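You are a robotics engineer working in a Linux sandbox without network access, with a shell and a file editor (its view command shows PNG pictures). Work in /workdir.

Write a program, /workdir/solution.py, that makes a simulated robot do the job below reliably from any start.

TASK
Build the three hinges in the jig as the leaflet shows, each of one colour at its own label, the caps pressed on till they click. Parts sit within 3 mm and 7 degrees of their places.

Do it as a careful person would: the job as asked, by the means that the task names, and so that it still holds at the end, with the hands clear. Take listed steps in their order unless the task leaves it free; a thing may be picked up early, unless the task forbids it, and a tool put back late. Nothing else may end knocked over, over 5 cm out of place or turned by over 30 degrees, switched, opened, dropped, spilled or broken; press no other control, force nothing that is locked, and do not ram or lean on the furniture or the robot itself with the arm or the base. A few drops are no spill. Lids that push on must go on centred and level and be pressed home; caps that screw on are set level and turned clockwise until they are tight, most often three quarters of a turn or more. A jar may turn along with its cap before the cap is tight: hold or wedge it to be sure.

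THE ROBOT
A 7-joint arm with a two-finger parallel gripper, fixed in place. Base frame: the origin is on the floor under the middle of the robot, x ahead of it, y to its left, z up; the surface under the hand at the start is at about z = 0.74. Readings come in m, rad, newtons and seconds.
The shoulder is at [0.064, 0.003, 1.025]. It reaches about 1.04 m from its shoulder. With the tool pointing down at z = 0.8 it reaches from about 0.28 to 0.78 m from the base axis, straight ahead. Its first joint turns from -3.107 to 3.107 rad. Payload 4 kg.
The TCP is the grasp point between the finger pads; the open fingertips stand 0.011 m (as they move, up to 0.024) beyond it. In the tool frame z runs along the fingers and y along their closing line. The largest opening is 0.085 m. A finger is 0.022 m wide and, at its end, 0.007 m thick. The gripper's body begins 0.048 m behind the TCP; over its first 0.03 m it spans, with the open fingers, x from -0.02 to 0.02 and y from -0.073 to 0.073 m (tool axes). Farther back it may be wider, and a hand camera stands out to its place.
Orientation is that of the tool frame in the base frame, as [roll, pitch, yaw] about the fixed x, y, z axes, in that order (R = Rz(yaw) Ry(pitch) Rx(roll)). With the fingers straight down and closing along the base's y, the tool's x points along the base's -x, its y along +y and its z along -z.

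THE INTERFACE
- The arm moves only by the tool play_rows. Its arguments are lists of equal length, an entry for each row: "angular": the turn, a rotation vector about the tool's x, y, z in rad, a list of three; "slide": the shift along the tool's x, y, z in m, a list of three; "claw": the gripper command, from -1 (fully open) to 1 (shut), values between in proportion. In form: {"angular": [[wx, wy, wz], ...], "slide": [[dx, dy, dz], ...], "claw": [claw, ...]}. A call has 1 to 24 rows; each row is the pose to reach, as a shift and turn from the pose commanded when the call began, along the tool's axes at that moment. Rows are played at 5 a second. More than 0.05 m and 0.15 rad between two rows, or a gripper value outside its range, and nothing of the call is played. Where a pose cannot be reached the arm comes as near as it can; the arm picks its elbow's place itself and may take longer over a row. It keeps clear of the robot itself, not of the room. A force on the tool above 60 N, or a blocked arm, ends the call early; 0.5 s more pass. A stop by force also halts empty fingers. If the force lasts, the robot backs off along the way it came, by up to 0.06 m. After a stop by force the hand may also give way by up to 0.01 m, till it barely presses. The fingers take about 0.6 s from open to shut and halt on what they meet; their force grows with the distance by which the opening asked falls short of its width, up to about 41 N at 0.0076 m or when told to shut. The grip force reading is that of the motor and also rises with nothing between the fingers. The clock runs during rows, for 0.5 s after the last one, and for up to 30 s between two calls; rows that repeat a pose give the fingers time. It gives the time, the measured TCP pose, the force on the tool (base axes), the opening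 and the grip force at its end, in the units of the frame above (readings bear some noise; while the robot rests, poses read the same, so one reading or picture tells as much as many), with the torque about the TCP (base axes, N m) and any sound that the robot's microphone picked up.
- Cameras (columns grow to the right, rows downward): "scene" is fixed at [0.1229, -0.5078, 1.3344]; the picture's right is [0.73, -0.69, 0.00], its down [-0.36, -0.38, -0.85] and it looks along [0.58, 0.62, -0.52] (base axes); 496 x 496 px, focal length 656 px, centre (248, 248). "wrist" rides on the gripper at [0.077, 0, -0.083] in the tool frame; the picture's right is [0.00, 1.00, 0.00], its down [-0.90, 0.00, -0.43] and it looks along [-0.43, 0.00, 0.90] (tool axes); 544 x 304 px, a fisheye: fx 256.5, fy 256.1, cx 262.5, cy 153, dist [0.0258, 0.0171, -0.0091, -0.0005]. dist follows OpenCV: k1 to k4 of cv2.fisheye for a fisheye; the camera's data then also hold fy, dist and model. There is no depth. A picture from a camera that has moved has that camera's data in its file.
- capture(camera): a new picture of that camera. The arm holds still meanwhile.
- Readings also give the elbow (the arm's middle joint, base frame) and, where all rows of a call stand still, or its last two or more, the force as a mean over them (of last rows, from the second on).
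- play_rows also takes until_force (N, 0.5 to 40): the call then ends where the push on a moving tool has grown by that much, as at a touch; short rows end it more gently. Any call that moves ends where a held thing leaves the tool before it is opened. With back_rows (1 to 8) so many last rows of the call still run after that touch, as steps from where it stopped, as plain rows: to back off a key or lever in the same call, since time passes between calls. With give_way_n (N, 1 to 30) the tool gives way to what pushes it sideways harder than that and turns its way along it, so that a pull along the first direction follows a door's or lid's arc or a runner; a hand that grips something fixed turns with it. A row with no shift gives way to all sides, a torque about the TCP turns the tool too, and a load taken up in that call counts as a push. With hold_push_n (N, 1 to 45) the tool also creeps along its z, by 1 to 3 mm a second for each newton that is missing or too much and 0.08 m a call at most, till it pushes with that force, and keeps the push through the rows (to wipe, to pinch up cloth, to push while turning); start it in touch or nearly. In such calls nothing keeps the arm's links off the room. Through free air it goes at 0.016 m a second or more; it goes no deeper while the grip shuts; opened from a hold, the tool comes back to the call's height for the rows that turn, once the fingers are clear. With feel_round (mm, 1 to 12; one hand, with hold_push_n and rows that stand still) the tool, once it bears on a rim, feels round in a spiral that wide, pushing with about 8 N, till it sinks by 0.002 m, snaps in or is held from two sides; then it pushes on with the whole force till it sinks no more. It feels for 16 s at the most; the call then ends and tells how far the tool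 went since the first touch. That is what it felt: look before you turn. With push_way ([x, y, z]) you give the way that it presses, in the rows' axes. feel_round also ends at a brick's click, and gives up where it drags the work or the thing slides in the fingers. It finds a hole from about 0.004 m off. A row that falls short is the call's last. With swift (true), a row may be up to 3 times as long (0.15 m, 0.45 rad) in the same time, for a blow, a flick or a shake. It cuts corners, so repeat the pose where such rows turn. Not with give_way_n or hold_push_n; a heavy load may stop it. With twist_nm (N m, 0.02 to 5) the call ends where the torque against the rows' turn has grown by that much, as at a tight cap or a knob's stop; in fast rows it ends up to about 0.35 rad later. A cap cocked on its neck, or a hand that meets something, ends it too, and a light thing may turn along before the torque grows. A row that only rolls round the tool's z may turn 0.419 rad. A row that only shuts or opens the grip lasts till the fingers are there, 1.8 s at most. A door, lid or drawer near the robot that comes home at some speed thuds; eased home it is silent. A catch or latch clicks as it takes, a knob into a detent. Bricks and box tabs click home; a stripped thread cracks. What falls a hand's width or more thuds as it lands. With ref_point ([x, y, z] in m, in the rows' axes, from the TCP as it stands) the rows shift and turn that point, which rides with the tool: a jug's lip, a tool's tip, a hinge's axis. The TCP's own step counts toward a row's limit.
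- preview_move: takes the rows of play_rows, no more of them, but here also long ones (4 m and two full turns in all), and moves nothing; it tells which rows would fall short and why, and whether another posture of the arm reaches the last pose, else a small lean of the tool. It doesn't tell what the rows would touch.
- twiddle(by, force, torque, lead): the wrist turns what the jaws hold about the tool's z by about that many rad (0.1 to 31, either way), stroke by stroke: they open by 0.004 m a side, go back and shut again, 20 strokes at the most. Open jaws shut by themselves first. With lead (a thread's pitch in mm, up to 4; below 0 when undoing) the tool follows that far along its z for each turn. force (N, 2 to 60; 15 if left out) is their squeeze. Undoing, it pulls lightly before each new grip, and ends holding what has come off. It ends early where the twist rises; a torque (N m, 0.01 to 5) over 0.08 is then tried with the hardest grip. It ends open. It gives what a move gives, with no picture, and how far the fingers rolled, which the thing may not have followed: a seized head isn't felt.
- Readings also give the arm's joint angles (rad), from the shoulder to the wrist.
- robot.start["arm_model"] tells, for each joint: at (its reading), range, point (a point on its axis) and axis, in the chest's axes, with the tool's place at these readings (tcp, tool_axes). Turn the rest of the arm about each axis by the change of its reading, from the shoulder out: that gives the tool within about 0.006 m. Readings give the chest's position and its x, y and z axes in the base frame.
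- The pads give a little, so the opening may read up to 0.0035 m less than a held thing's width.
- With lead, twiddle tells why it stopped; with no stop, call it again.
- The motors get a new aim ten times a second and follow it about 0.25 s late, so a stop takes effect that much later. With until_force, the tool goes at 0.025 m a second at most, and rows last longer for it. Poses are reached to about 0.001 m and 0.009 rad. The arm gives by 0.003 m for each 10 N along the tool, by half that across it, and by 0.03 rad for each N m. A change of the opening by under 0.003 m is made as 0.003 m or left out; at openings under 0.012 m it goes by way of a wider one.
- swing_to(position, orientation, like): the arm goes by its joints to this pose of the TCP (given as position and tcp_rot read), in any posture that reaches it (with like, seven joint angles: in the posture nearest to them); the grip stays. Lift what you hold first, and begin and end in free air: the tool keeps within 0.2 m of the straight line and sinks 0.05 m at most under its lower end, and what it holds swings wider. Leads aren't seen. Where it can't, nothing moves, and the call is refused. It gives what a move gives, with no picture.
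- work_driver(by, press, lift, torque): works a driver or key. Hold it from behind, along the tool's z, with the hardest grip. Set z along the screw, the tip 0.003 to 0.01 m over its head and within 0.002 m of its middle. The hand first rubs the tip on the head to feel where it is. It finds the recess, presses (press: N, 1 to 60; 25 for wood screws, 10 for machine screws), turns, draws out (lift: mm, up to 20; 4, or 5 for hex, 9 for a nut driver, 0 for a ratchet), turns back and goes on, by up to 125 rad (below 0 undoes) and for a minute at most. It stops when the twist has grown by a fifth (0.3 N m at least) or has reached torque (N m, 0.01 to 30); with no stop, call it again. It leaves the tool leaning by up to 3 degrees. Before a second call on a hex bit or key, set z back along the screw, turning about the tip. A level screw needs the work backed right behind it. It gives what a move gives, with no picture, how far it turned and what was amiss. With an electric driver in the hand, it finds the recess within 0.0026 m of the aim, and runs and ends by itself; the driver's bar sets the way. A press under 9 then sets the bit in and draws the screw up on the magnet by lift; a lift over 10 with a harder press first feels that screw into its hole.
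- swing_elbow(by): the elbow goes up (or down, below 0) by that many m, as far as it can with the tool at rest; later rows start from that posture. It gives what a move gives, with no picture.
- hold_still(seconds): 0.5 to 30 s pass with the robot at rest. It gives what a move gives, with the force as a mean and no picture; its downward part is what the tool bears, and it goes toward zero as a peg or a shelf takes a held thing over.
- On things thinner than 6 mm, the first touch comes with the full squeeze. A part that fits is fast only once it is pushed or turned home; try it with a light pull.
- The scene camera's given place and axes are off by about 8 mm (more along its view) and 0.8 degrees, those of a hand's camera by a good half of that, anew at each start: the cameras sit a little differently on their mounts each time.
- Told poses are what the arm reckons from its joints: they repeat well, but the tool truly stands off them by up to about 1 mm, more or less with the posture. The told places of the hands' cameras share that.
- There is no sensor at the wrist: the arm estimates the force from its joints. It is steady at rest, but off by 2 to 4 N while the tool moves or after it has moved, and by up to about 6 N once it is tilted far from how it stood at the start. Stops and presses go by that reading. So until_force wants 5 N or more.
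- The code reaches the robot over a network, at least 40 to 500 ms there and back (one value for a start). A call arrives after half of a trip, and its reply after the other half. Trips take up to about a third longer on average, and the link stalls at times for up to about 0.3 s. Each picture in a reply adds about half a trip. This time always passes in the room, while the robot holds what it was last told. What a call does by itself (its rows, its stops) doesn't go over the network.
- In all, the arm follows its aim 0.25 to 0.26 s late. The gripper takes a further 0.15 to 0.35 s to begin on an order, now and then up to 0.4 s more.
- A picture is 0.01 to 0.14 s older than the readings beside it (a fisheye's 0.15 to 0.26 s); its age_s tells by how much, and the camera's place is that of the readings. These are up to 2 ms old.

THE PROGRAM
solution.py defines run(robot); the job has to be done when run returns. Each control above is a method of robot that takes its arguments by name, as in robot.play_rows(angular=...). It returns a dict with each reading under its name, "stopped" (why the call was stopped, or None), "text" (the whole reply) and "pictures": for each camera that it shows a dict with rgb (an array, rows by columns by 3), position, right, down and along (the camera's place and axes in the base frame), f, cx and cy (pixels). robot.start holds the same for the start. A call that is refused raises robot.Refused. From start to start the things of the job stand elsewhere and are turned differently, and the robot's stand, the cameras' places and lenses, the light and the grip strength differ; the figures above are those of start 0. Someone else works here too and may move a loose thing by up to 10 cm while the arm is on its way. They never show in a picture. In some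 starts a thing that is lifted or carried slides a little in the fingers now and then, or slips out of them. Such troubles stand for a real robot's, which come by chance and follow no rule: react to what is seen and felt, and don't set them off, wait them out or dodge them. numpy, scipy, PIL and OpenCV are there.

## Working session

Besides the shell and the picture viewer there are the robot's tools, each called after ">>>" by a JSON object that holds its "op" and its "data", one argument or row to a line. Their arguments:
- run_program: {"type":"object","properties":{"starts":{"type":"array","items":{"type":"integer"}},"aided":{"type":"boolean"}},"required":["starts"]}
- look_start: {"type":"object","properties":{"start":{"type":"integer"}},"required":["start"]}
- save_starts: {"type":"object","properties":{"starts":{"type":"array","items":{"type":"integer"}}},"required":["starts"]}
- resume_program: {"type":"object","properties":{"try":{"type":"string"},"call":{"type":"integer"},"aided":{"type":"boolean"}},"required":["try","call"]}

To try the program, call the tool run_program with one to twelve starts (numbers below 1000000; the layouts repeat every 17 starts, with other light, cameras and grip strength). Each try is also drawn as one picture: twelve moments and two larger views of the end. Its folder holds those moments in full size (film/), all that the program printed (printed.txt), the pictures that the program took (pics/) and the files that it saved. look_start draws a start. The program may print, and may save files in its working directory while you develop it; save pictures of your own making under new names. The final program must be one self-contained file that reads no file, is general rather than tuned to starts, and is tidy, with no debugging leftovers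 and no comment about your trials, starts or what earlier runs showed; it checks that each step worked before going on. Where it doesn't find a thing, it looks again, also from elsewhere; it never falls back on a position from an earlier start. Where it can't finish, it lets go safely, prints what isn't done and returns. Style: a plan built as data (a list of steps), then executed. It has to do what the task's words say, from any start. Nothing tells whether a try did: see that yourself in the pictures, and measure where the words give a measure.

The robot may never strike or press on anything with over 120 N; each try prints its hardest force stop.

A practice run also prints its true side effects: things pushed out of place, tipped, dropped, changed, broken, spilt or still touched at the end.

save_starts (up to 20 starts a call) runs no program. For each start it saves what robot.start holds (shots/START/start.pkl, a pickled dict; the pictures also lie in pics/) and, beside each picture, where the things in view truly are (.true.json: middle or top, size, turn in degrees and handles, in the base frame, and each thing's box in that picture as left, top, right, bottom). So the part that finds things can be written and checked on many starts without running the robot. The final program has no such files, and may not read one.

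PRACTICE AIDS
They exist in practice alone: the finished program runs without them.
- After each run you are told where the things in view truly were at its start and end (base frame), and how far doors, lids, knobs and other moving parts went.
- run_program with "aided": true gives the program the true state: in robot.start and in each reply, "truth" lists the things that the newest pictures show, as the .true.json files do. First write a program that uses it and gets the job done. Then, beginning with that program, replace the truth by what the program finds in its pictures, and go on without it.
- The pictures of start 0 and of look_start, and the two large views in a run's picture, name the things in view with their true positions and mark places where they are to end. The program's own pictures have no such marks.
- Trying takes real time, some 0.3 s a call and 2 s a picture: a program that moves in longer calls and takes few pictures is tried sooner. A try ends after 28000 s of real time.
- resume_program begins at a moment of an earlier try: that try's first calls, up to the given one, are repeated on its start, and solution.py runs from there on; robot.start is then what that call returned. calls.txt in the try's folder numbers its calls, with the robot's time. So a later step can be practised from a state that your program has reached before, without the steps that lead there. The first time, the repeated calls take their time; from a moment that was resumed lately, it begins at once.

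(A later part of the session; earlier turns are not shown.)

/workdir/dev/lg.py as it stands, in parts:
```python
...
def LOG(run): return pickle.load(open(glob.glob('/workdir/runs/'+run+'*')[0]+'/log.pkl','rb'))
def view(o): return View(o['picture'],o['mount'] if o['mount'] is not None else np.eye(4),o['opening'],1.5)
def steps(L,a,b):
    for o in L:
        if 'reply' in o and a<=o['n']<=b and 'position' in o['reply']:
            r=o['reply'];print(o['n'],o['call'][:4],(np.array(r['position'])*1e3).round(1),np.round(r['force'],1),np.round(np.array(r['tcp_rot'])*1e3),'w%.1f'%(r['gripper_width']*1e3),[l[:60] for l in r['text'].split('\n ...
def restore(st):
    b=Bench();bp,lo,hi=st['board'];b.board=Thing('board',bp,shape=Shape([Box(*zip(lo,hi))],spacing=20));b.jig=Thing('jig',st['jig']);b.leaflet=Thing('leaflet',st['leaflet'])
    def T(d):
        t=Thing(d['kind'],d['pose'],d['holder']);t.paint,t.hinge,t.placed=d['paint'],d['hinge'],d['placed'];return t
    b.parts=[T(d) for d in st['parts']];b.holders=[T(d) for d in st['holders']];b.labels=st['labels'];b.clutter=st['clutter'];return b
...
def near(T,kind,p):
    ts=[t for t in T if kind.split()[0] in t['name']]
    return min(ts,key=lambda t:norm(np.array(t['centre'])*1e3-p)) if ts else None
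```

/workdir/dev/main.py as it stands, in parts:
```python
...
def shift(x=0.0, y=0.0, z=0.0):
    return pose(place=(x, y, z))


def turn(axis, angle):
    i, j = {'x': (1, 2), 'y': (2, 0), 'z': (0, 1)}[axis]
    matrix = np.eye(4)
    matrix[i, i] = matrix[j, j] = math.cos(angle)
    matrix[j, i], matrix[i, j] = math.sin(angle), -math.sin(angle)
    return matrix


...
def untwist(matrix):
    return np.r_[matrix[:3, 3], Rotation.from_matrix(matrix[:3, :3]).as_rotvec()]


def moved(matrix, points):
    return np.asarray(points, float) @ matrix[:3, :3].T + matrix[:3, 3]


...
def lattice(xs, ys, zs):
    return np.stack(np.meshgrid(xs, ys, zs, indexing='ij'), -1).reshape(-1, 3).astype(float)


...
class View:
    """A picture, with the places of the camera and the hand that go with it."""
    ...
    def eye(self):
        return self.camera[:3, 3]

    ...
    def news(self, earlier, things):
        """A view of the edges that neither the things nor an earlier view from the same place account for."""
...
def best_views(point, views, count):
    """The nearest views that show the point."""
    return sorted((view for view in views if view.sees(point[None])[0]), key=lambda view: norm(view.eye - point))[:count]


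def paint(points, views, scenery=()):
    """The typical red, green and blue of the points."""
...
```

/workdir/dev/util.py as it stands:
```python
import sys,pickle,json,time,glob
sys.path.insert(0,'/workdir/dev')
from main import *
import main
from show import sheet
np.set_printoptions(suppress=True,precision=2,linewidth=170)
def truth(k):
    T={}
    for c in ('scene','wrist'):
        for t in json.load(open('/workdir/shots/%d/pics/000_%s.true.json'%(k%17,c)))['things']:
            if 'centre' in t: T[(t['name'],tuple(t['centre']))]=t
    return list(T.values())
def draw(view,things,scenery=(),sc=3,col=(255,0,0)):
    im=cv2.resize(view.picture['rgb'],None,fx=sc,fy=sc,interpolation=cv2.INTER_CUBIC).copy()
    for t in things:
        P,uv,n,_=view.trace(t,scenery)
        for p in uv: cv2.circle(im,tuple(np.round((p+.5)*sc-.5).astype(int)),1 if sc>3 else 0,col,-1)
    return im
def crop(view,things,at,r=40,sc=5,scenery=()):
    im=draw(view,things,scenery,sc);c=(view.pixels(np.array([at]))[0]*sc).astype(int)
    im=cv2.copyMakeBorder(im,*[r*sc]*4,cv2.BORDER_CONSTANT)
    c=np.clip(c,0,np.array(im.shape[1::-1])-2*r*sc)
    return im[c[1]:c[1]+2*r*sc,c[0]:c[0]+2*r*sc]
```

View /workdir/tmp/a.png

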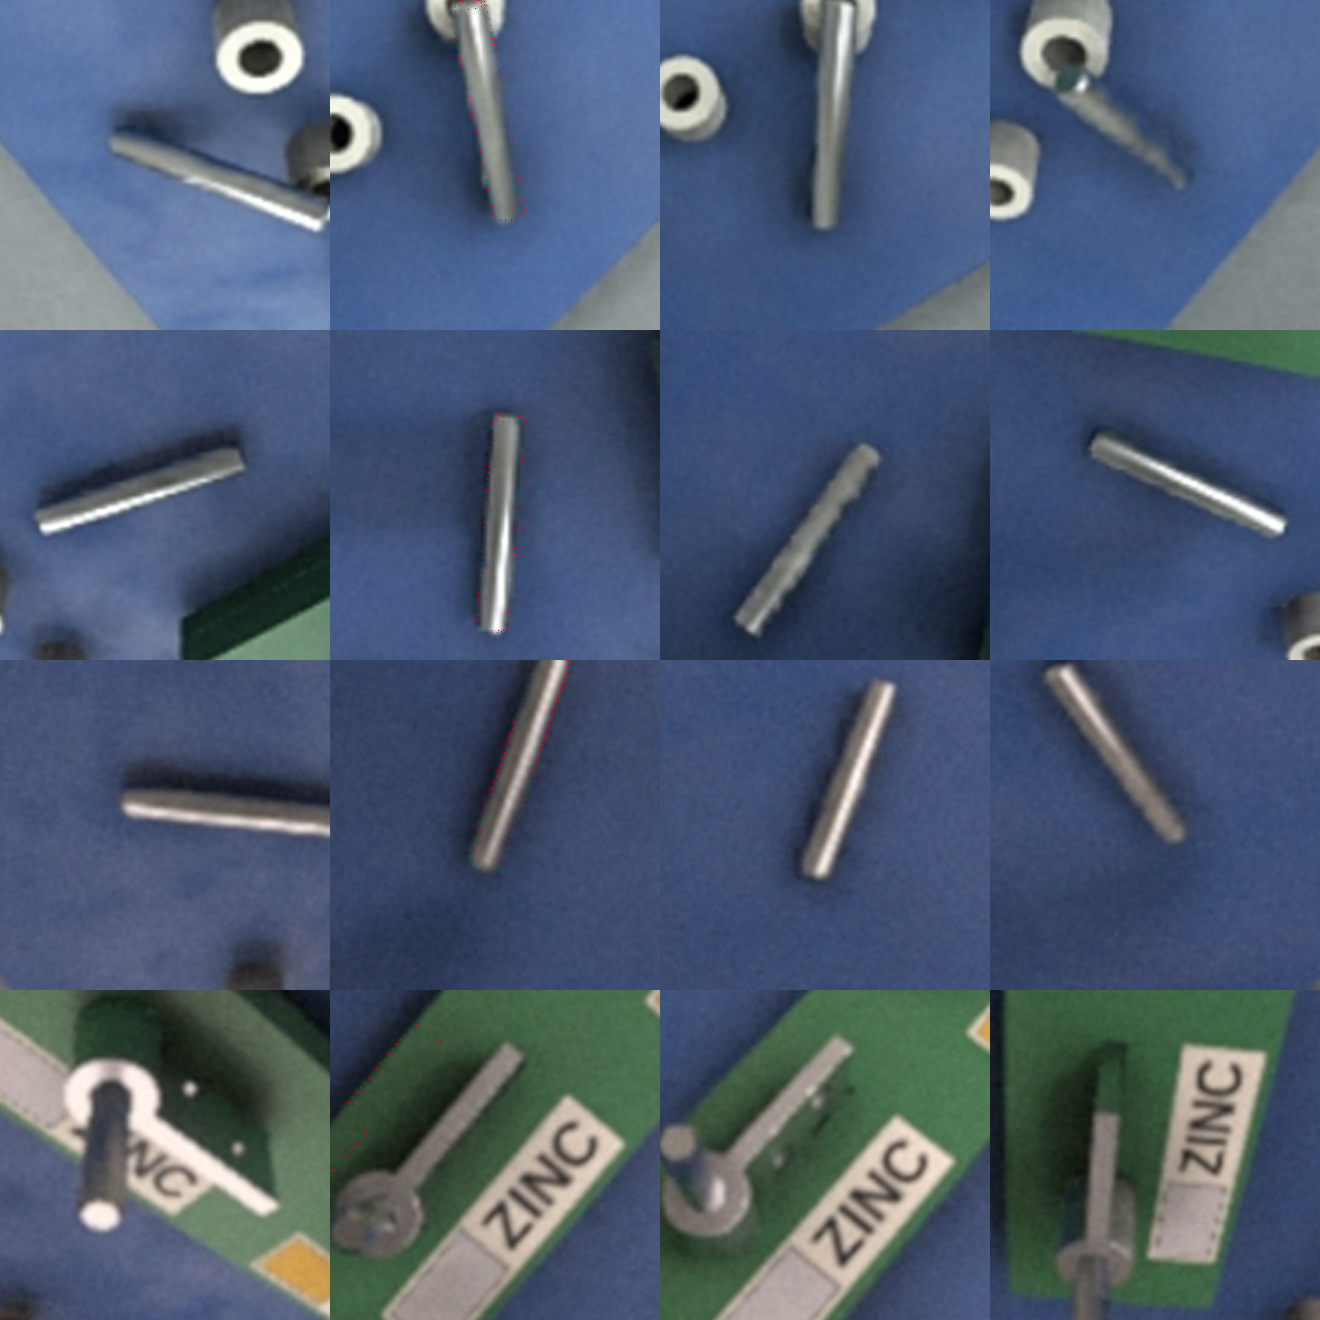

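```bash
cd /workdir/dev && cat >> lg.py <<'E'
def searches(run):
    L=LOG(run);looks=[o for o in L if o.get('tag')=='look'];n0=[o for o in L if o.get('tag')=='state'][0]['n']
    for o in L:
        if o.get('tag')=='search' and o['sweep']==0:
            new=[p for p in looks if o['since']<p['n']<=o['n']];old=[p for p in looks if p['n']<=n0][-5-len(new):-5];M=o['state']['mount'];ns={p['n'] for p in new}
            T={(t['name'],tuple(t['centre'])):t for p in L if 'reply' in p and p['n'] in ns for t in (p['reply'].get('truth') or []) if 'centre' in t}
            yield o['n'],restore(o['state']),[view(p) for p in new],[View(p['picture'],M,85,1.5) for p in old],list(T.values())
E
cat > z4.py <<'E'
from lg import *
rows=[]
for run,n0,ids in (('015_start53',113,(9,8)),('015_start53',406,(8,1)),('015_start67',409,(7,1))):
    for n,b,new,old,T in searches(run):
        if n!=n0: continue
        print([(untwist(inv(a.tool)@c.tool)*[1,1,1,1e3,1e3,1e3]).round(1).tolist() for a,c in zip(new,old)][7:])
        N=[v.news(e,b.holders+b.parts) for v,e in zip(new,old)]
        r=[]
        for i in ids:
            im=new[i].picture['rgb'].copy();im=(im*(1-np.clip(N[i].image*3,0,1)[...,None])+np.clip(N[i].image*3,0,1)[...,None]*(255,0,0)).astype(np.uint8);r.append(im)
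        r.append(old[ids[0]].picture['rgb']);rows.append(np.hstack(r))
cv2.imwrite('/workdir/tmp/a.png',np.vstack(rows)[...,::-1])
for run,a,z in (('015_start52',236,254),('015_start64',186,203)):
    for o in LOG(run):
        if 'reply' in o and a<=o['n']<=z and 'joint angles' in o['reply'] and o['call']!='capture': print(o['n'],o['call'][:7],np.round(o['reply']['joint angles'],1),(np.array(o['reply']['position'])*1e3).round())
E
python z4.py
```

```text
[[1.2, -0.1, 1.0, -4.1, 0.7, 1.3], [2.3, -0.2, 1.3, -3.3, -3.7, 5.4], [0.7, -0.5, 0.1, -5.1, 3.0, 2.1], [1.1, -0.4, 0.3, -5.3, 2.7, 2.4], [2.0, -0.4, 1.3, -5.4, 3.1, 2.5]]
[[1.6, 0.1, 1.6, -9.9, -3.9, 2.6], [1.9, -0.3, 3.2, -9.6, -3.4, -0.1], [0.9, -0.0, 1.8, -9.9, -2.8, 6.1], [1.3, 0.3, 2.8, -10.3, -3.4, 6.3], [1.0, -0.9, 2.1, -10.0, -2.6, 6.4]]
[[2.0, 0.0, 0.6, -2.8, 0.9, 1.2], [2.1, 0.6, 1.2, -1.9, 1.0, -3.4], [0.7, -0.7, 0.5, -0.7, 2.4, 2.8]]
237 play_ro [-0.3  0.9 -0.5  1.2  0.1  1.2 -1.2] [616.  54. 834.]
238 play_ro [-0.6  1.2 -0.9  0.6  0.6  1.4  1. ] [ 743. -215.  856.]
239 swing_e [-0.5  1.1 -0.2  0.6 -0.   1.3  1.2] [ 744. -215.  856.]
240 play_ro [-0.5  1.1 -0.2  0.6 -0.   1.3  1.2] [ 744. -215.  855.]
242 play_ro [-0.4  0.8 -0.   1.3 -0.2  0.6  0.5] [ 725. -200.  851.]
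243 play_ro [-0.4  0.8 -0.   1.3 -0.2  0.6  0.5] [ 725. -200.  851.]
245 play_ro [-1.2  1.2 -1.   1.7 -0.3 -0.   1.4] [ 699. -215.  826.]
246 swing_e [-0.9  1.  -0.4  1.7  1.3 -0.5 -0.5] [ 698. -216.  825.]
247 play_ro [-0.9  1.  -0.4  1.7  1.3 -0.5 -0.5] [ 698. -216.  825.]
249 play_ro [-0.9  0.9 -0.4  1.7  1.4 -0.4 -0.6] [ 698. -215.  855.]
250 play_ro [-0.   1.3  1.2  0.7  1.7 -1.7 -3.1] [ 748. -129.  860.]
251 play_ro [-0.   1.3  1.2  0.7  1.7 -1.7 -3.1] [ 748. -129.  860.]
252 play_ro [-0.   1.3  1.3  0.7  1.7 -1.7 -3.1] [ 748. -128.  869.]
253 play_ro [-0.   1.3  1.3  0.7  1.7 -1.7 -3.1] [ 748. -128.  869.]
254 play_ro [-0.1  1.3  1.3  0.7  1.7 -1.6 -1.6] [ 745. -216.  856.]
186 play_ro [-1.1  0.8 -0.7  1.8 -2.5 -0.9  2.7] [ 430. -271.  812.]
187 play_ro [-1.1  0.8 -0.7  1.8 -2.4 -0.8  2.6] [ 431. -272.  782.]
188 swing_e [-0.8  0.7 -0.3  1.8 -2.8 -0.7  2.9] [ 431. -272.  782.]
189 play_ro [-0.8  0.7 -0.3  1.8 -2.8 -0.7  2.9] [ 431. -271.  782.]
191 play_ro [-0.8  0.8 -0.4  1.8 -2.7 -0.7  2.9] [ 446. -269.  778.]
192 play_ro [-0.9  0.8 -0.4  1.8 -2.7 -0.7  2.8] [ 448. -268.  774.]
193 play_ro [-0.9  0.8 -0.5  1.8 -2.6 -0.7  2.8] [ 448. -269.  769.]
194 play_ro [-0.9  0.8 -0.5  1.8 -2.6 -0.7  2.7] [ 447. -269.  766.]
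195 play_ro [-0.9  0.8 -0.5  1.8 -2.5 -0.7  2.7] [ 448. -269.  765.]
196 play_ro [-0.9  0.8 -0.5  1.8 -2.5 -0.7  2.7] [ 447. -269.  763.]
197 play_ro [-1.   0.8 -0.7  1.7 -2.5 -0.9  2.7] [ 447. -269.  818.]
198 play_ro [-1.   0.8 -0.7  1.7 -2.5 -0.9  2.7] [ 447. -269.  818.]
199 play_ro [-1.1  1.6 -1.9  1.7 -1.5 -2.1  3.1] [ 455. -261.  820.]
200 play_ro [-1.1  1.6 -1.9  1.7 -1.5 -2.1  3.1] [ 455. -261.  820.]
201 play_ro [-1.1  1.5 -1.9  1.6 -1.6 -2.1  3.1] [ 455. -260.  874.]
202 play_ro [-1.1  1.5 -1.9  1.6 -1.6 -2.1  3.1] [ 455. -260.  874.]
203 play_ro [-1.1  1.5 -1.9  1.6 -1.6 -2.1  3.1] [ 455. -260.  874.]
```

View /workdir/tmp/a.png

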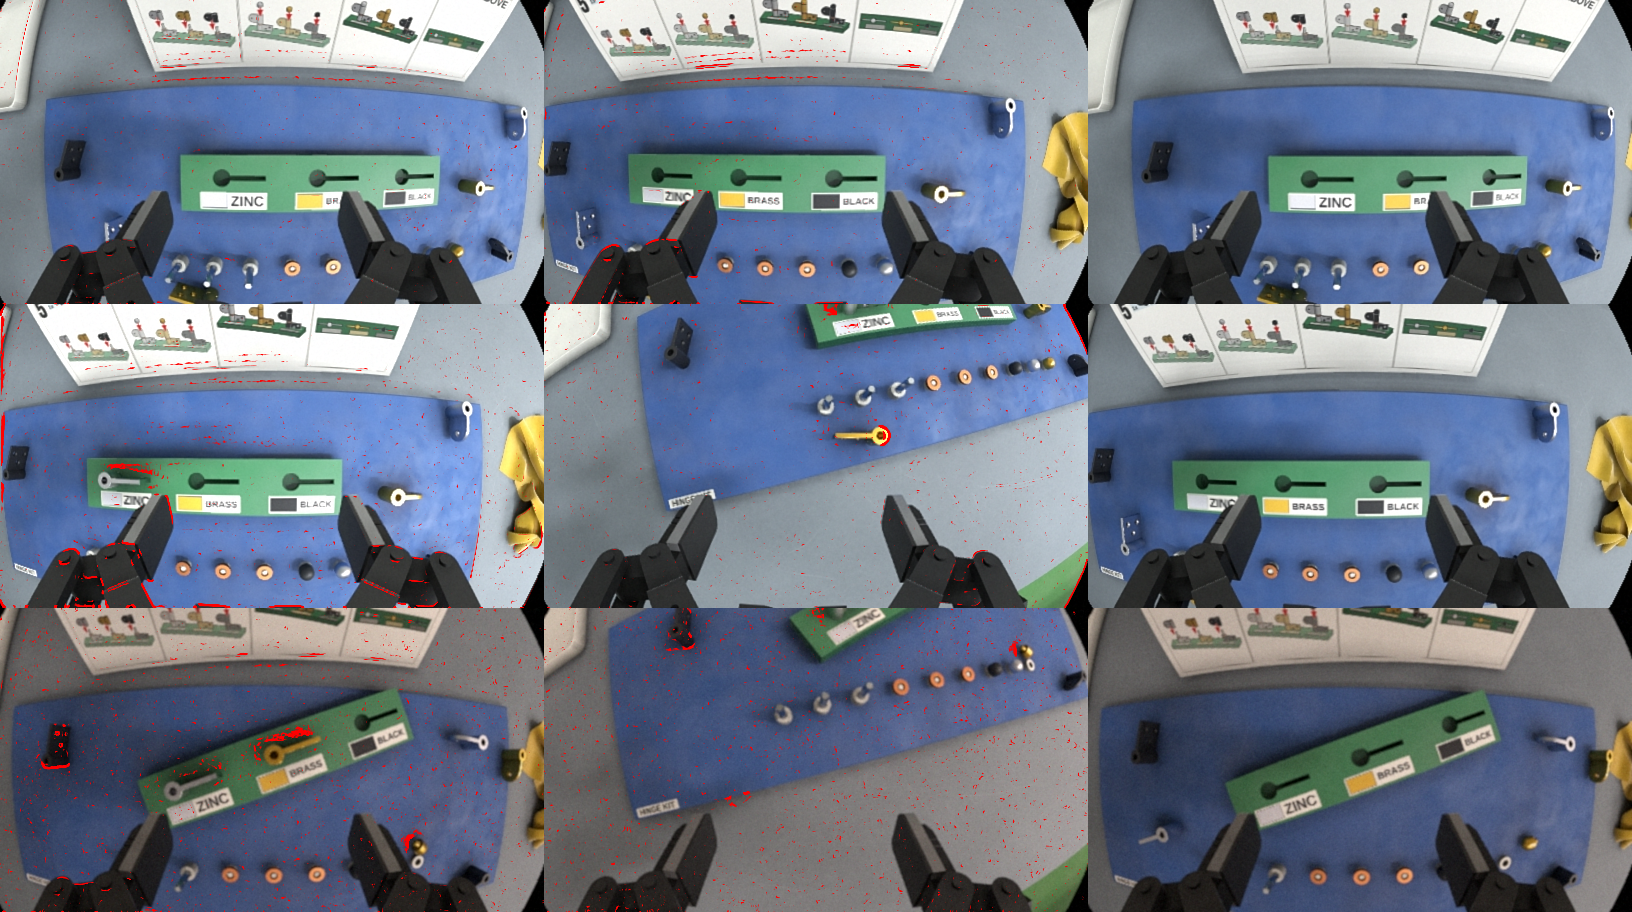

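```bash
cd /workdir/dev && cat > z5.py <<'E'
from lg import *
last=None
for o in LOG('015_start53'):
    if 'reply' in o and 60<o['n']<200 and o['reply'].get('truth'):
        t=near([t for t in o['reply']['truth'] if 'centre' in t],'square',np.array([560,210,760]))
        if t and abs(t['centre'][1]-.21)<.05 and (t['centre'],t['tilt'])!=last: last=(t['centre'],t['tilt']);print(o['n'],last,t['yaw'])
steps(LOG('015_start53'),163,176)
for d in sorted(glob.glob('/workdir/runs/01[345]*')):
    run=d.split('/')[-1];L=LOG(run);looks=[o for o in L if o.get('tag')=='look'][:10];V=[View(o['picture'],np.eye(4)) for o in looks]
    J=[t for t in truth(int(run[9:])) if 'jig' in t['name']][0];Jp=shift(*np.array(J['centre'])*1e3)@turn('z',math.radians(J['yaw']))
    V2=[View(o['picture'],np.eye(4),85,6) for o in looks]
    jig=paint(moved(Jp,lattice(np.arange(-140,140,5),[20],[11])),best_views(Jp[:3,3],V2,3))
    board=paint(moved(Jp,lattice(np.arange(-140,140,5),[-50,60],[-11])),best_views(Jp[:3,3],V2,3))
    pad=np.median([paint(moved(v.tool,lattice([11],[-46,46],np.arange(-8,8))),[v]) for v in V],0)
    table=np.median(looks[2]['picture']['rgb'][220:290,230:300].reshape(-1,3),0)
    f=lambda c:'%.2f %.2f'%(math.log(c[2]/c[0]),math.log(c[1]/math.sqrt(c[0]*c[2])))
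    print(run[2:],'pad',pad.round(),f(pad),'| table',table,f(table),'| board',f(board),f(board/pad),'| jig',f(jig),f(jig/pad))
E
python z5.py
```

```text
61 ([0.566, 0.222, 0.768], 0) -4.0
70 ([0.565, 0.222, 0.768], 0) -4.0
174 ([0.557, 0.197, 0.756], 90) -35.0
163 play [ 758.5 -102.7  823. ] [-0.4 -1.3 -1.1] [-3140.  -258.  -579.] w85.1 
164 play [572.2 236.3 833.4] [-0.1 -2.5  0.2] [-3140.   261.  1103.] w85.1 
165 play [572.4 236.  833.9] [ 0.6 -2.2  0.9] [3141.  260. 1101.] w85.1 
167 play [534.6 229.3 829.5] [ 0.6 -2.3 -0.2] [-3140.  -436.  -264.] w85.1 
168 play [534.7 229.2 829.3] [ 0.6 -2.2 -0.1] [-3142.  -436.  -262.] w85.1 
170 play [519.6 247.8 813.4] [-1.1 -2.8 -1.3] [3138. -786. -524.] w85.1 
171 swin [519.6 247.8 813.5] [-0.4 -1.4 -1.4] [3136. -784. -524.] w85.1 
172 play [519.4 247.8 813.2] [-0.4 -1.4 -1.3] [3136. -784. -522.] w85.1 
174 play [573.9 205.4 834.9] [-2.9  0.  -0.4] [-3138.   260. -1096.] w85.1 
175 play [573.8 205.3 834.8] [-2.8 -0.1 -0.3] [-3138.   258. -1096.] w85.1 
3_start13 pad [49. 49. 46.] -0.07 0.03 | table [122. 127. 129.] 0.06 0.01 | board 0.70 -0.06 0.77 -0.08 | jig 0.16 0.45 0.23 0.42
3_start16 pad [108. 113. 111.] 0.02 0.03 | table [131. 143. 150.] 0.14 0.02 | board 0.63 -0.01 0.61 -0.04 | jig 0.25 0.44 0.23 0.41
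3_start4 pad [41. 43. 47.] 0.14 -0.01 | table [130. 136. 139.] 0.07 0.01 | board 0.66 -0.06 0.52 -0.05 | jig 0.15 0.43 0.01 0.44
3_start5 pad [106. 106. 102.] -0.04 0.02 | table [151. 156. 160.] 0.06 0.00 | board 0.63 -0.07 0.67 -0.09 | jig 0.13 0.40 0.17 0.38
4_start34 pad [71. 84. 84.] 0.16 0.08 | table [136. 146. 142.] 0.04 0.05 | board 0.62 -0.03 0.46 -0.11 | jig 0.12 0.44 -0.04 0.37
4_start38 pad [76. 80. 91.] 0.19 -0.04 | table [ 97.  99. 100.] 0.03 0.01 | board 0.66 -0.06 0.47 -0.03 | jig 0.12 0.41 -0.07 0.45
4_start39 pad [62. 73. 72.] 0.14 0.09 | table [103. 109. 110.] 0.07 0.02 | board 0.63 -0.06 0.48 -0.14 | jig 0.14 0.42 -0.00 0.34
4_start40 pad [40. 43. 46.] 0.13 -0.00 | table [132. 142. 148.] 0.11 0.02 | board 0.72 -0.05 0.60 -0.05 | jig 0.22 0.45 0.10 0.46
4_start41 pad [36. 40. 43.] 0.17 0.01 | table [123. 131. 135.] 0.09 0.02 | board 0.69 -0.06 0.52 -0.07 | jig 0.16 0.44 -0.01 0.43
4_start47 pad [29. 30. 28.] -0.03 0.03 | table [103. 108. 106.] 0.03 0.03 | board 0.68 -0.04 0.71 -0.07 | jig 0.11 0.45 0.14 0.43
4_start48 pad [118. 115. 105.] -0.12 0.03 | table [143. 147. 143.] 0.00 0.03 | board 0.61 -0.04 0.72 -0.07 | jig 0.11 0.47 0.22 0.44
4_start50 pad [79. 86. 81.] 0.02 0.07 | table [124. 132. 135.] 0.08 0.02 | board 0.58 -0.03 0.56 -0.10 | jig 0.19 0.46 0.17 0.40
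5_start52 pad [105. 111. 109.] 0.04 0.04 | table [142. 151. 152.] 0.07 0.03 | board 0.68 -0.04 0.64 -0.08 | jig 0.16 0.47 0.12 0.43
5_start53 pad [46. 49. 50.] 0.08 0.01 | table [143. 154. 161.] 0.12 0.01 | board 0.69 -0.06 0.60 -0.07 | jig 0.21 0.40 0.12 0.39
5_start54 pad [50. 40. 34.] -0.39 -0.02 | table [121. 105.  93.] -0.26 -0.01 | board 0.34 -0.09 0.73 -0.07 | jig -0.17 0.39 0.22 0.41
5_start55 pad [ 91.  99. 108.] 0.17 0.00 | table [129. 135. 139.] 0.07 0.01 | board 0.67 -0.06 0.50 -0.06 | jig 0.15 0.42 -0.02 0.42
5_start64 pad [70. 79. 99.] 0.35 -0.05 | table [110. 116. 122.] 0.10 0.00 | board 0.71 -0.04 0.37 0.01 | jig 0.18 0.43 -0.16 0.48
5_start67 pad [90. 85. 81.] -0.10 -0.01 | table [119. 116. 115.] -0.03 -0.01 | board 0.49 -0.08 0.60 -0.08 | jig 0.06 0.40 0.16 0.41
```

```bash
cd /workdir && wc -l src/*.py && cat src/a_geometry.py src/c_arm.py
```

```text
  307 src/a_geometry.py
  155 src/c_arm.py
  381 src/d_vision.py
  306 src/e_bench.py
  218 src/f_planner.py
  378 src/g_job.py
 1745 total
"""Builds three hinges in their jig, in the order of the leaflet.

The parts are found by fitting edge models to pictures of the wrist camera.
Lengths are in millimetres and angles in radians; a pose is a 4 x 4 matrix, in
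the base frame unless it is said otherwise.
"""
import contextlib
import copy
import functools
import itertools
import math
from collections import namedtuple

import cv2
import numpy as np
from numpy.linalg import inv, norm
from scipy import ndimage
from scipy.spatial import KDTree
from scipy.spatial.transform import Rotation

PI = math.pi
UP = np.array([0.0, 0.0, 1.0])


class Trouble(Exception):
    """An action did not work; the step may be tried again."""


# ---------------------------------------------------------------- poses

def pose(rotation=np.eye(3), place=(0, 0, 0)):
    matrix = np.eye(4)
    matrix[:3, :3] = rotation
    matrix[:3, 3] = place
    return matrix


def shift(x=0.0, y=0.0, z=0.0):
    return pose(place=(x, y, z))


def turn(axis, angle):
    i, j = {'x': (1, 2), 'y': (2, 0), 'z': (0, 1)}[axis]
    matrix = np.eye(4)
    matrix[i, i] = matrix[j, j] = math.cos(angle)
    matrix[j, i], matrix[i, j] = math.sin(angle), -math.sin(angle)
    return matrix


def twist(step):
    """The pose of a shift and a rotation vector."""
    return pose(Rotation.from_rotvec(step[3:]).as_matrix(), step[:3])


def untwist(matrix):
    return np.r_[matrix[:3, 3], Rotation.from_matrix(matrix[:3, :3]).as_rotvec()]


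def moved(matrix, points):
    return np.asarray(points, float) @ matrix[:3, :3].T + matrix[:3, 3]


def unit(vectors):
    return vectors / (norm(vectors, axis=-1, keepdims=True) + 1e-12)


def angle_between(a, b):
    return math.acos(np.clip(unit(a) @ unit(b), -1, 1))


def bearing(vector):
    return math.atan2(vector[1], vector[0])


def facing(way):
    """A turn that takes the z axis along the way."""
    return turn('z', bearing(way)) @ turn('y', angle_between(way, UP))


def yaws(where, count):
    return [where @ turn('z', yaw) for yaw in np.linspace(0, 2 * PI, count, endpoint=False)]


def spread(low, high, spacing):
    return np.linspace(low, high, max(2, math.ceil((high - low) / spacing) + 1))


def lattice(xs, ys, zs):
    return np.stack(np.meshgrid(xs, ys, zs, indexing='ij'), -1).reshape(-1, 3).astype(float)


# ---------------------------------------------------------------- shapes
# An edge is an array with a row (point, direction) for each sample of it.

def line(start, end, spacing=1.5):
    start, end = np.array(start, float), np.array(end, float)
    count = max(1, round(norm(end - start) / spacing))
    points = start + np.outer((np.arange(count) + 0.5) / count, end - start)
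    return np.c_[points, np.tile(unit(end - start), (count, 1))]


def ring(radius, frame=np.eye(4), spacing=1.5):
    angles = np.linspace(0, 2 * PI, round(2 * PI * radius / spacing), endpoint=False)
    cos, sin, zero = np.cos(angles), np.sin(angles), 0 * angles
    return moved_edge(frame, np.c_[radius * cos, radius * sin, zero, -sin, cos, zero])


def outline(xs, ys, z, spacing):
    corners = [(xs[i], ys[j], z) for i, j in ((0, 0), (1, 0), (1, 1), (0, 1))]
    return np.vstack([line(corners[i - 1], corners[i], spacing) for i in range(4)])


def moved_edge(frame, edge):
    return np.c_[moved(frame, edge[:, :3]), edge[:, 3:] @ frame[:3, :3].T]


def slab_span(starts, ways, low, high):
    """Where rays enter and leave the space between two parallel planes."""
    ways = np.where(abs(ways) < 1e-9, 1e-9, ways)
    a, b = (low - starts) / ways, (high - starts) / ways
    return np.minimum(a, b), np.maximum(a, b)


def round_span(starts, ways, radius):
    """Where rays enter and leave a circle or a ball about the origin."""
    a, b = (ways ** 2).sum(1) + 1e-12, (starts * ways).sum(1)
    root = np.sqrt(np.maximum(b * b - a * ((starts ** 2).sum(1) - radius ** 2), 0))
    return (-b - root) / a, (-b + root) / a


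class Box:
    def __init__(self, xs, ys, zs):
        self.low, self.high = np.sort(np.array([xs, ys, zs], float)).T

    def distance(self, points):
        excess = np.maximum(self.low - points, points - self.high)
        return norm(np.maximum(excess, 0), axis=1) + np.minimum(excess.max(1), 0)

    def span(self, starts, ways, swell):
        enter, leave = slab_span(starts, ways, self.low - swell, self.high + swell)
        return enter.max(1), leave.min(1)

    def corners(self):
        return lattice(*zip(self.low, self.high))

    def edges(self, eye, spacing):
        pairs = itertools.combinations(self.corners(), 2)
        return np.vstack([line(a, b, spacing) for a, b in pairs if (a != b).sum() == 1])

    def skin(self, spacing):
        points = lattice(*[spread(a, b, spacing) for a, b in zip(self.low, self.high)])
        return points[self.distance(points) > -0.01]


class Rod:
    """A cylinder along the z axis of its frame."""

    def __init__(self, radius, low, high, frame=np.eye(4)):
        self.radius, self.low, self.high = radius, low, high
        self.frame, self.inverse = frame, inv(frame)

    def distance(self, points):
        x, y, z = moved(self.inverse, points).T
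        return np.maximum(np.hypot(x, y) - self.radius, np.maximum(self.low - z, z - self.high))

    def span(self, starts, ways, swell):
        starts, ways = moved(self.inverse, starts), ways @ self.frame[:3, :3]
        side = round_span(starts[:, :2], ways[:, :2], self.radius + swell)
        ends = slab_span(starts[:, 2], ways[:, 2], self.low - swell, self.high + swell)
        return np.maximum(side[0], ends[0]), np.minimum(side[1], ends[1])

    def edges(self, eye, spacing):
        eye = moved(self.inverse, eye)
        edges = [ring(self.radius, shift(z=z), spacing) for z in (self.low, self.high)]
        if norm(eye[:2]) > self.radius:
            for sign in (-1, 1):
                angle = bearing(eye) + sign * math.acos(self.radius / norm(eye[:2]))
                x, y = self.radius * math.cos(angle), self.radius * math.sin(angle)
                edges.append(line((x, y, self.low), (x, y, self.high), spacing))
        return moved_edge(self.frame, np.vstack(edges))

    def skin(self, spacing):
        rings = [ring(self.radius, shift(z=z), spacing) for z in spread(self.low, self.high, spacing)]
        return moved(self.frame, np.vstack(rings)[:, :3])


class Ball:
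    def __init__(self, radius, height):
        self.radius, self.centre = radius, height * UP

    def distance(self, points):
        return norm(points - self.centre, axis=1) - self.radius

    def span(self, starts, ways, swell):
        return round_span(starts - self.centre, ways, self.radius + swell)

    def edges(self, eye, spacing):
        sight = eye - self.centre
        lift = self.radius ** 2 / norm(sight)
        frame = shift(*self.centre) @ facing(sight) @ shift(z=lift)
        return ring(math.sqrt(self.radius ** 2 - lift ** 2), frame, spacing)

    def skin(self, spacing):
        return self.centre + self.radius * unit(Box(*[(-1, 1)] * 3).skin(spacing / self.radius))


class Shape:
    """Solids, and marks on their faces such as the mouths of holes."""

    def __init__(self, solids, marks=(), spacing=1.5):
        self.solids, self.marks, self.spacing = list(solids), list(marks), spacing
        self.skin = np.vstack([solid.skin(2.5 * spacing) for solid in solids])
        low, high = self.skin.min(0), self.skin.max(0)
        self.bounds, self.middle = Box(*zip(low, high)), (low + high) / 2
        self.radius = norm(high - low) / 2

    def __add__(self, other):
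        return Shape(self.solids + other.solids, self.marks + other.marks)

    def distance(self, points):
        return np.min([solid.distance(points) for solid in self.solids], 0)

    def hides(self, points, eye, swell=-0.06):
        """Which of the points the shape hides from the eye."""
        ways = unit(eye - points)
        hidden = np.zeros(len(points), bool)
        for solid in self.solids:
            enter, leave = solid.span(points, ways, swell)
            hidden |= leave > np.maximum(enter, 0) + 0.2
        return hidden

    def edges(self, eye):
        """The edges that the eye can see."""
        edges = list(self.marks)
        for solid in self.solids:
            edge = solid.edges(eye, self.spacing)
            for other in self.solids:
                if other is not solid:
                    edge = edge[other.distance(edge[:, :3]) > 0.03]
            edges.append(edge)
        edges = np.vstack(edges)
        return edges[~self.hides(edges[:, :3], eye)]


def leaf_marks(half, holes):
    """Screw holes, countersunk on one face, and the seams of plate and knuckle."""
    marks = [line((8.55, y, 0), (8.55, y, LEAF_HEIGHT)) for y in (-half, half)]
    for (x, z), (y, radius) in itertools.product(holes, ((half, 2.2), (-half, 4.0))):
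        marks.append(ring(radius, shift(x, y, z) @ turn('x', PI / 2)))
    return marks


def jig_marks():
    """The keyhole pockets and their labels."""
    marks = []
    for pocket in POCKETS:
        keyhole = np.vstack([ring(9.25, shift(z=POCKET_DEPTH), 2.5), outline((0, 46), (-2.65, 2.65), POCKET_DEPTH, 2.5)])
        in_slot = (keyhole[:, 0] > 0) & (abs(keyhole[:, 1]) < 2.6) & (keyhole[:, 0] < 10)
        keyhole = keyhole[~in_slot & (norm(keyhole[:, :2], axis=1) > 9.2)]
        label = outline((-23.3, 47), (-33, -14.7), POCKET_DEPTH, 4)
        marks += [moved_edge(pocket, keyhole), moved_edge(pocket, label)]
    return marks


# A part's frame has its origin in the middle of the lower end, z along the
# hinge's axis and x along a leaf's plate.
KNUCKLE, LEAF_HEIGHT, BORE, CAP_BALL = 8.8, 36.0, 4.1, 14.3
TABLE_HEIGHT, BOARD_THICKNESS, JIG_HEIGHT, POCKET_DEPTH = 740.0, 10.0, 22.0, 12.0
POCKETS = [shift(x, 6, JIG_HEIGHT - POCKET_DEPTH) for x in (-105, -5, 95)]
SHAPES = {
    'square leaf': Shape(
        [Rod(KNUCKLE, 0, LEAF_HEIGHT), Box((0, 44.8), (-2.25, 2.25), (0, LEAF_HEIGHT))],
        [ring(BORE, shift(z=LEAF_HEIGHT))] + leaf_marks(2.25, [(20, 18), (34, 9), (34, 27)])),
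    'round leaf': Shape(
        [Rod(KNUCKLE, 0, LEAF_HEIGHT), Box((0, 21.7), (-2.1, 2.1), (0, LEAF_HEIGHT)),
         Rod(18, -2.1, 2.1, shift(21.7, 0, 18) @ turn('x', PI / 2))],
        [ring(BORE), ring(BORE, shift(z=LEAF_HEIGHT))] + leaf_marks(2.1, [(29, 18)])),
    'pin': Shape([Rod(3.9, 1, 52), Rod(2.9, 0, 53)]),
    'washer': Shape([Rod(KNUCKLE, 0, 5)], [ring(4.45), ring(4.45, shift(z=5))]),
    'cap': Shape([Rod(4, 0, 6.7), Rod(8.75, 6.7, CAP_BALL), Ball(8.75, CAP_BALL)]),
    'pin holder': Shape([Rod(8.5, -1, 15)], [ring(4.3, shift(z=15))]),
    'washer holder': Shape([Rod(6, -9, 0), Rod(3.2, 0, 7)]),
    'cap holder': Shape([Rod(8.5, -1, 6.6)], [ring(4.3, shift(z=6.6))]),
    'jig': Shape([Box((-150, 150), (-30, 30), (0, JIG_HEIGHT))], jig_marks(), 3),
    'leaflet': Shape([Box((-201, 201), (0, 4), (0, 295))], spacing=5),
}
LEAVES = ('square leaf', 'round leaf')
IN_HOLDER = {kind: SHAPES[kind] + SHAPES[kind + ' holder'] for kind in ('pin', 'washer', 'cap')}

# The ways in which parts rest: the pose on a floor at z = 0, the height of the
# outline that shows from above, and in how many directions it is looked for.
Rest = namedtuple('Rest', 'kind pose level turns holder')
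ON_ITS_SIDE = turn('x', PI / 2)
LYING_CAP = shift(z=9.75) @ turn('x', 0.07) @ ON_ITS_SIDE
RESTS = [
    Rest('square leaf', shift(), 36, 48, False),
    Rest('round leaf', shift(), 36, 48, False),
    Rest('square leaf', shift(z=KNUCKLE) @ turn('y', 0.147) @ ON_ITS_SIDE, 7, 48, False),
    Rest('round leaf', shift(z=KNUCKLE) @ turn('y', 0.169) @ ON_ITS_SIDE, 7, 48, False),
    Rest('pin', shift(z=1), 16, 1, True),
    Rest('pin', shift(z=3.9) @ ON_ITS_SIDE, 4, 48, False),
    Rest('washer', shift(z=9), 14, 1, True),
    Rest('washer', shift(), 5, 1, False),
    Rest('cap', shift(z=1), 15, 1, True),
    Rest('cap', LYING_CAP, 8, 24, False),
    Rest('cap holder', shift(z=1), 8, 1, False),
]


# ---------------------------------------------------------------- the arm

WIDEST = 85.0
TOUCH = 9.0     # newtons at which a guarded move ends
CAMERA = shift(77, 0, -83.3) @ turn('z', PI / 2) @ turn('x', -0.4446)
HAND_BODY = [
    Box((-20, 20), (-73, 73), (-78, -48)),      # knuckles of the fingers
    Box((-38, 38), (-42, 42), (-140, -78)),     # motor
    Box((38, 96), (-18, 18), (-120, -78)),      # camera
    Box((-60, -38), (-25, 25), (-140, -90)),    # socket
    Box((38, 82), (-46, 46), (-175, -135)),     # vision module
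    Box((-46, 46), (-46, 46), (-355, -140)),    # wrist
]
LOWEST_JOINTS = np.array([-2.9, -0.6, -1, 0.36, -2.2, 0.3, -2.8])
HIGHEST_JOINTS = np.array([2.9, 2.0, 1, 2.4, 2.2, 1.95, 2.8])


def fingertip(opening):
    """How far the fingertips stand beyond the TCP."""
    return math.sqrt(57.5 ** 2 - (opening / 2 - 5.7) ** 2) - 33


def fingers(opening):
    """The two pads and then the links behind them, in the tool's frame."""
    tip, inner = fingertip(opening), opening / 2
    sections = ((11, 7.5, tip - 37.5, tip), (13.5, 17, tip - 40, tip - 21), (19.5, 31, -48, tip - 37))
    return [Box((-half, half), (side * inner, side * min(inner + thickness, 73)), (back, front))
            for half, thickness, back, front in sections for side in (-1, 1)]


def pointing(heading, pitch):
    """Fingers down, the camera towards the heading, then pitched that way too."""
    return turn('z', heading) @ turn('y', -pitch) @ turn('x', PI)


class Arm:
    """Moves the tool, and knows what it reaches with the elbow up."""

    def __init__(self, robot):
        self.robot, self.claw, self.clicks = robot, -1.0, 0
        model = robot.start['arm_model']
        chest = pose(np.array(robot.start['chest axes']).T, 1e3 * np.array(robot.start['chest position']))
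        joints = moved(chest, 1e3 * np.array(model['point'] + [model['tcp']]))
        self.shoulder = np.r_[joints[0, :2], joints[1, 2]]
        self.links = [norm(joints[i + 2] - joints[i]) for i in (1, 3, 5)]
        self.note(robot.start, np.eye(4))

    def note(self, reply, aim):
        """Keeps the readings, and the commanded pose as far as they bear it out."""
        self.reply = reply
        self.clicks += 'snap' in reply.get('text', '')
        self.at = pose(Rotation.from_euler('xyz', reply['tcp_rot']).as_matrix(), 1e3 * np.array(reply['position']))
        self.opening = 1e3 * reply['gripper_width']
        self.force = np.array(reply.get('mean force', reply['force']), float)
        error = untwist(inv(aim) @ self.at)
        self.aim = pose((aim if norm(error[3:]) < 0.016 else self.at)[:3, :3],
                        (aim if norm(error[:3]) < 1.8 else self.at)[:3, 3])

    def joints(self, tool, slack=0.0):
        """The joint angles for a pose of the tool, or None if it is out of reach."""
        upper, fore, hand = self.links
        wrist = tool[:3, 3] - hand * tool[:3, 2] - self.shoulder
        cosine = (wrist @ wrist - upper ** 2 - fore ** 2) / (2 * upper * fore)
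        elbow = math.acos(min(max(cosine, -1), 1))
        lean = angle_between(wrist, UP) - math.atan2(fore * math.sin(elbow), upper + fore * math.cos(elbow))
        rest = (turn('z', bearing(wrist)) @ turn('y', lean + elbow)).T @ tool
        angles = np.array([bearing(wrist), lean, 0, elbow, -bearing(rest[:3, 2]),
                           angle_between(rest[:3, 2], UP), math.atan2(rest[2, 1], rest[2, 0])])
        inside = (angles > LOWEST_JOINTS - slack) & (angles < HIGHEST_JOINTS + slack)
        return angles if inside.all() else None

    def tool_at(self, q):
        upper, fore, hand = [shift(z=length) for length in self.links]
        return (shift(*self.shoulder) @ turn('z', q[0]) @ turn('y', q[1]) @ upper @ turn('z', -q[2])
                @ turn('y', q[3]) @ fore @ turn('z', -q[4]) @ turn('y', q[5]) @ hand @ turn('z', PI - q[6]))

    def strain(self, tool):
        """A cost that grows as the joints near their limits."""
        angles = self.joints(tool)
        if angles is None:
            return math.inf
        room = np.minimum(angles - LOWEST_JOINTS, HIGHEST_JOINTS - angles)
        return (np.maximum(1 - room / 0.35, 0) ** 2).sum() + 0.15 * angles[4] ** 2 + 0.02 * angles[6] ** 2

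    def play(self, poses, **options):
        """Plays the poses as rows, and tells whether the tool went all the way."""
        for first in range(0, len(poses), 24):
            batch = poses[first:first + 24]
            steps = np.array([untwist(inv(self.aim) @ row) for row in batch])
            reply = self.robot.play_rows(slide=(steps[:, :3] / 1e3).tolist(), angular=steps[:, 3:].tolist(),
                                         claw=[self.claw] * len(batch), **options)
            self.note(reply, batch[-1])
            if self.reply['stopped'] or 'out of reach' in self.reply['text']:
                return False
        return True

    def follow(self, path, stride, **options):
        """Plays rows along a path, which is a function from 0..1 to poses."""
        marks = np.linspace(0, 1, 41)
        poses = [path(t) for t in marks]
        steps = np.array([untwist(inv(a) @ b) for a, b in zip(poses, poses[1:])])
        sizes = np.maximum(norm(steps[:, :3], axis=1) / stride, norm(steps[:, 3:], axis=1) / 0.115)
        rows = np.r_[0, np.cumsum(sizes + 1e-9)]
        stops = np.interp(np.linspace(0, rows[-1], math.ceil(rows[-1]) + 1)[1:], rows, marks)
        return self.play([path(t) for t in stops] + [poses[-1]], **options)

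    def slide(self, goal, stride=20.0, **options):
        """Goes to the goal in a straight line."""
        start = self.aim
        way = untwist(inv(start) @ goal)
        return self.follow(lambda t: start @ twist(t * way), stride, **options)

    def steer(self, goal, tip, heights):
        """Comes down over the goal by stages, and keeps the tip, a point of the tool, in line by the readings."""
        if not self.slide(shift(z=heights[0]) @ goal @ inv(self.at) @ self.aim, 10):
            return False
        for height in heights[1:]:
            error = moved(goal, tip) + height * UP - moved(self.at, tip)
            if not self.slide(shift(*error) @ self.aim, 3, until_force=TOUCH):
                return False
        return True

    def rise(self, height):
        return self.slide(shift(z=height) @ self.aim, 10)

    def rest(self):
        return self.play([self.aim] * 2)

    def press_till_click(self):
        """Pushes down harder and harder, holding the hand in line as the arm bends, and eases off again."""
        start, unloaded, clicks, sent = self.at, self.force[2], self.clicks, np.eye(4)
        while self.clicks == clicks and self.force[2] - unloaded < 45 and norm(sent[:3, 3]) < 70:
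            error = untwist(inv(self.at) @ shift(z=self.at[2, 3] - start[2, 3]) @ start)
            step = twist(0.6 * error - np.r_[2.5 * self.at[2, :3], 0, 0, 0])
            if not self.play([self.aim @ step] * 2):
                return
            sent = sent @ step
        self.slide(self.aim @ inv(sent), 5)

    def swing(self, goal):
        """Goes to the goal by the joints, which also brings the elbow up."""
        reply = self.robot.swing_to(position=(goal[:3, 3] / 1e3).tolist(), like=self.joints(goal, 1).tolist(),
                                    orientation=Rotation.from_matrix(goal[:3, :3]).as_euler('xyz').tolist())
        self.note(reply, goal)

    def lift_elbow(self):
        """The arm lets its elbow wander, which costs it reach."""
        if abs(self.reply['joint angles'][2]) > 0.5:
            self.note(self.robot.swing_elbow(by=0.4), self.aim)

    def grip(self, opening):
        self.claw = float(np.clip(1 - 2 * opening / WIDEST, -1, 1))
        self.play([self.aim] * 5)
```

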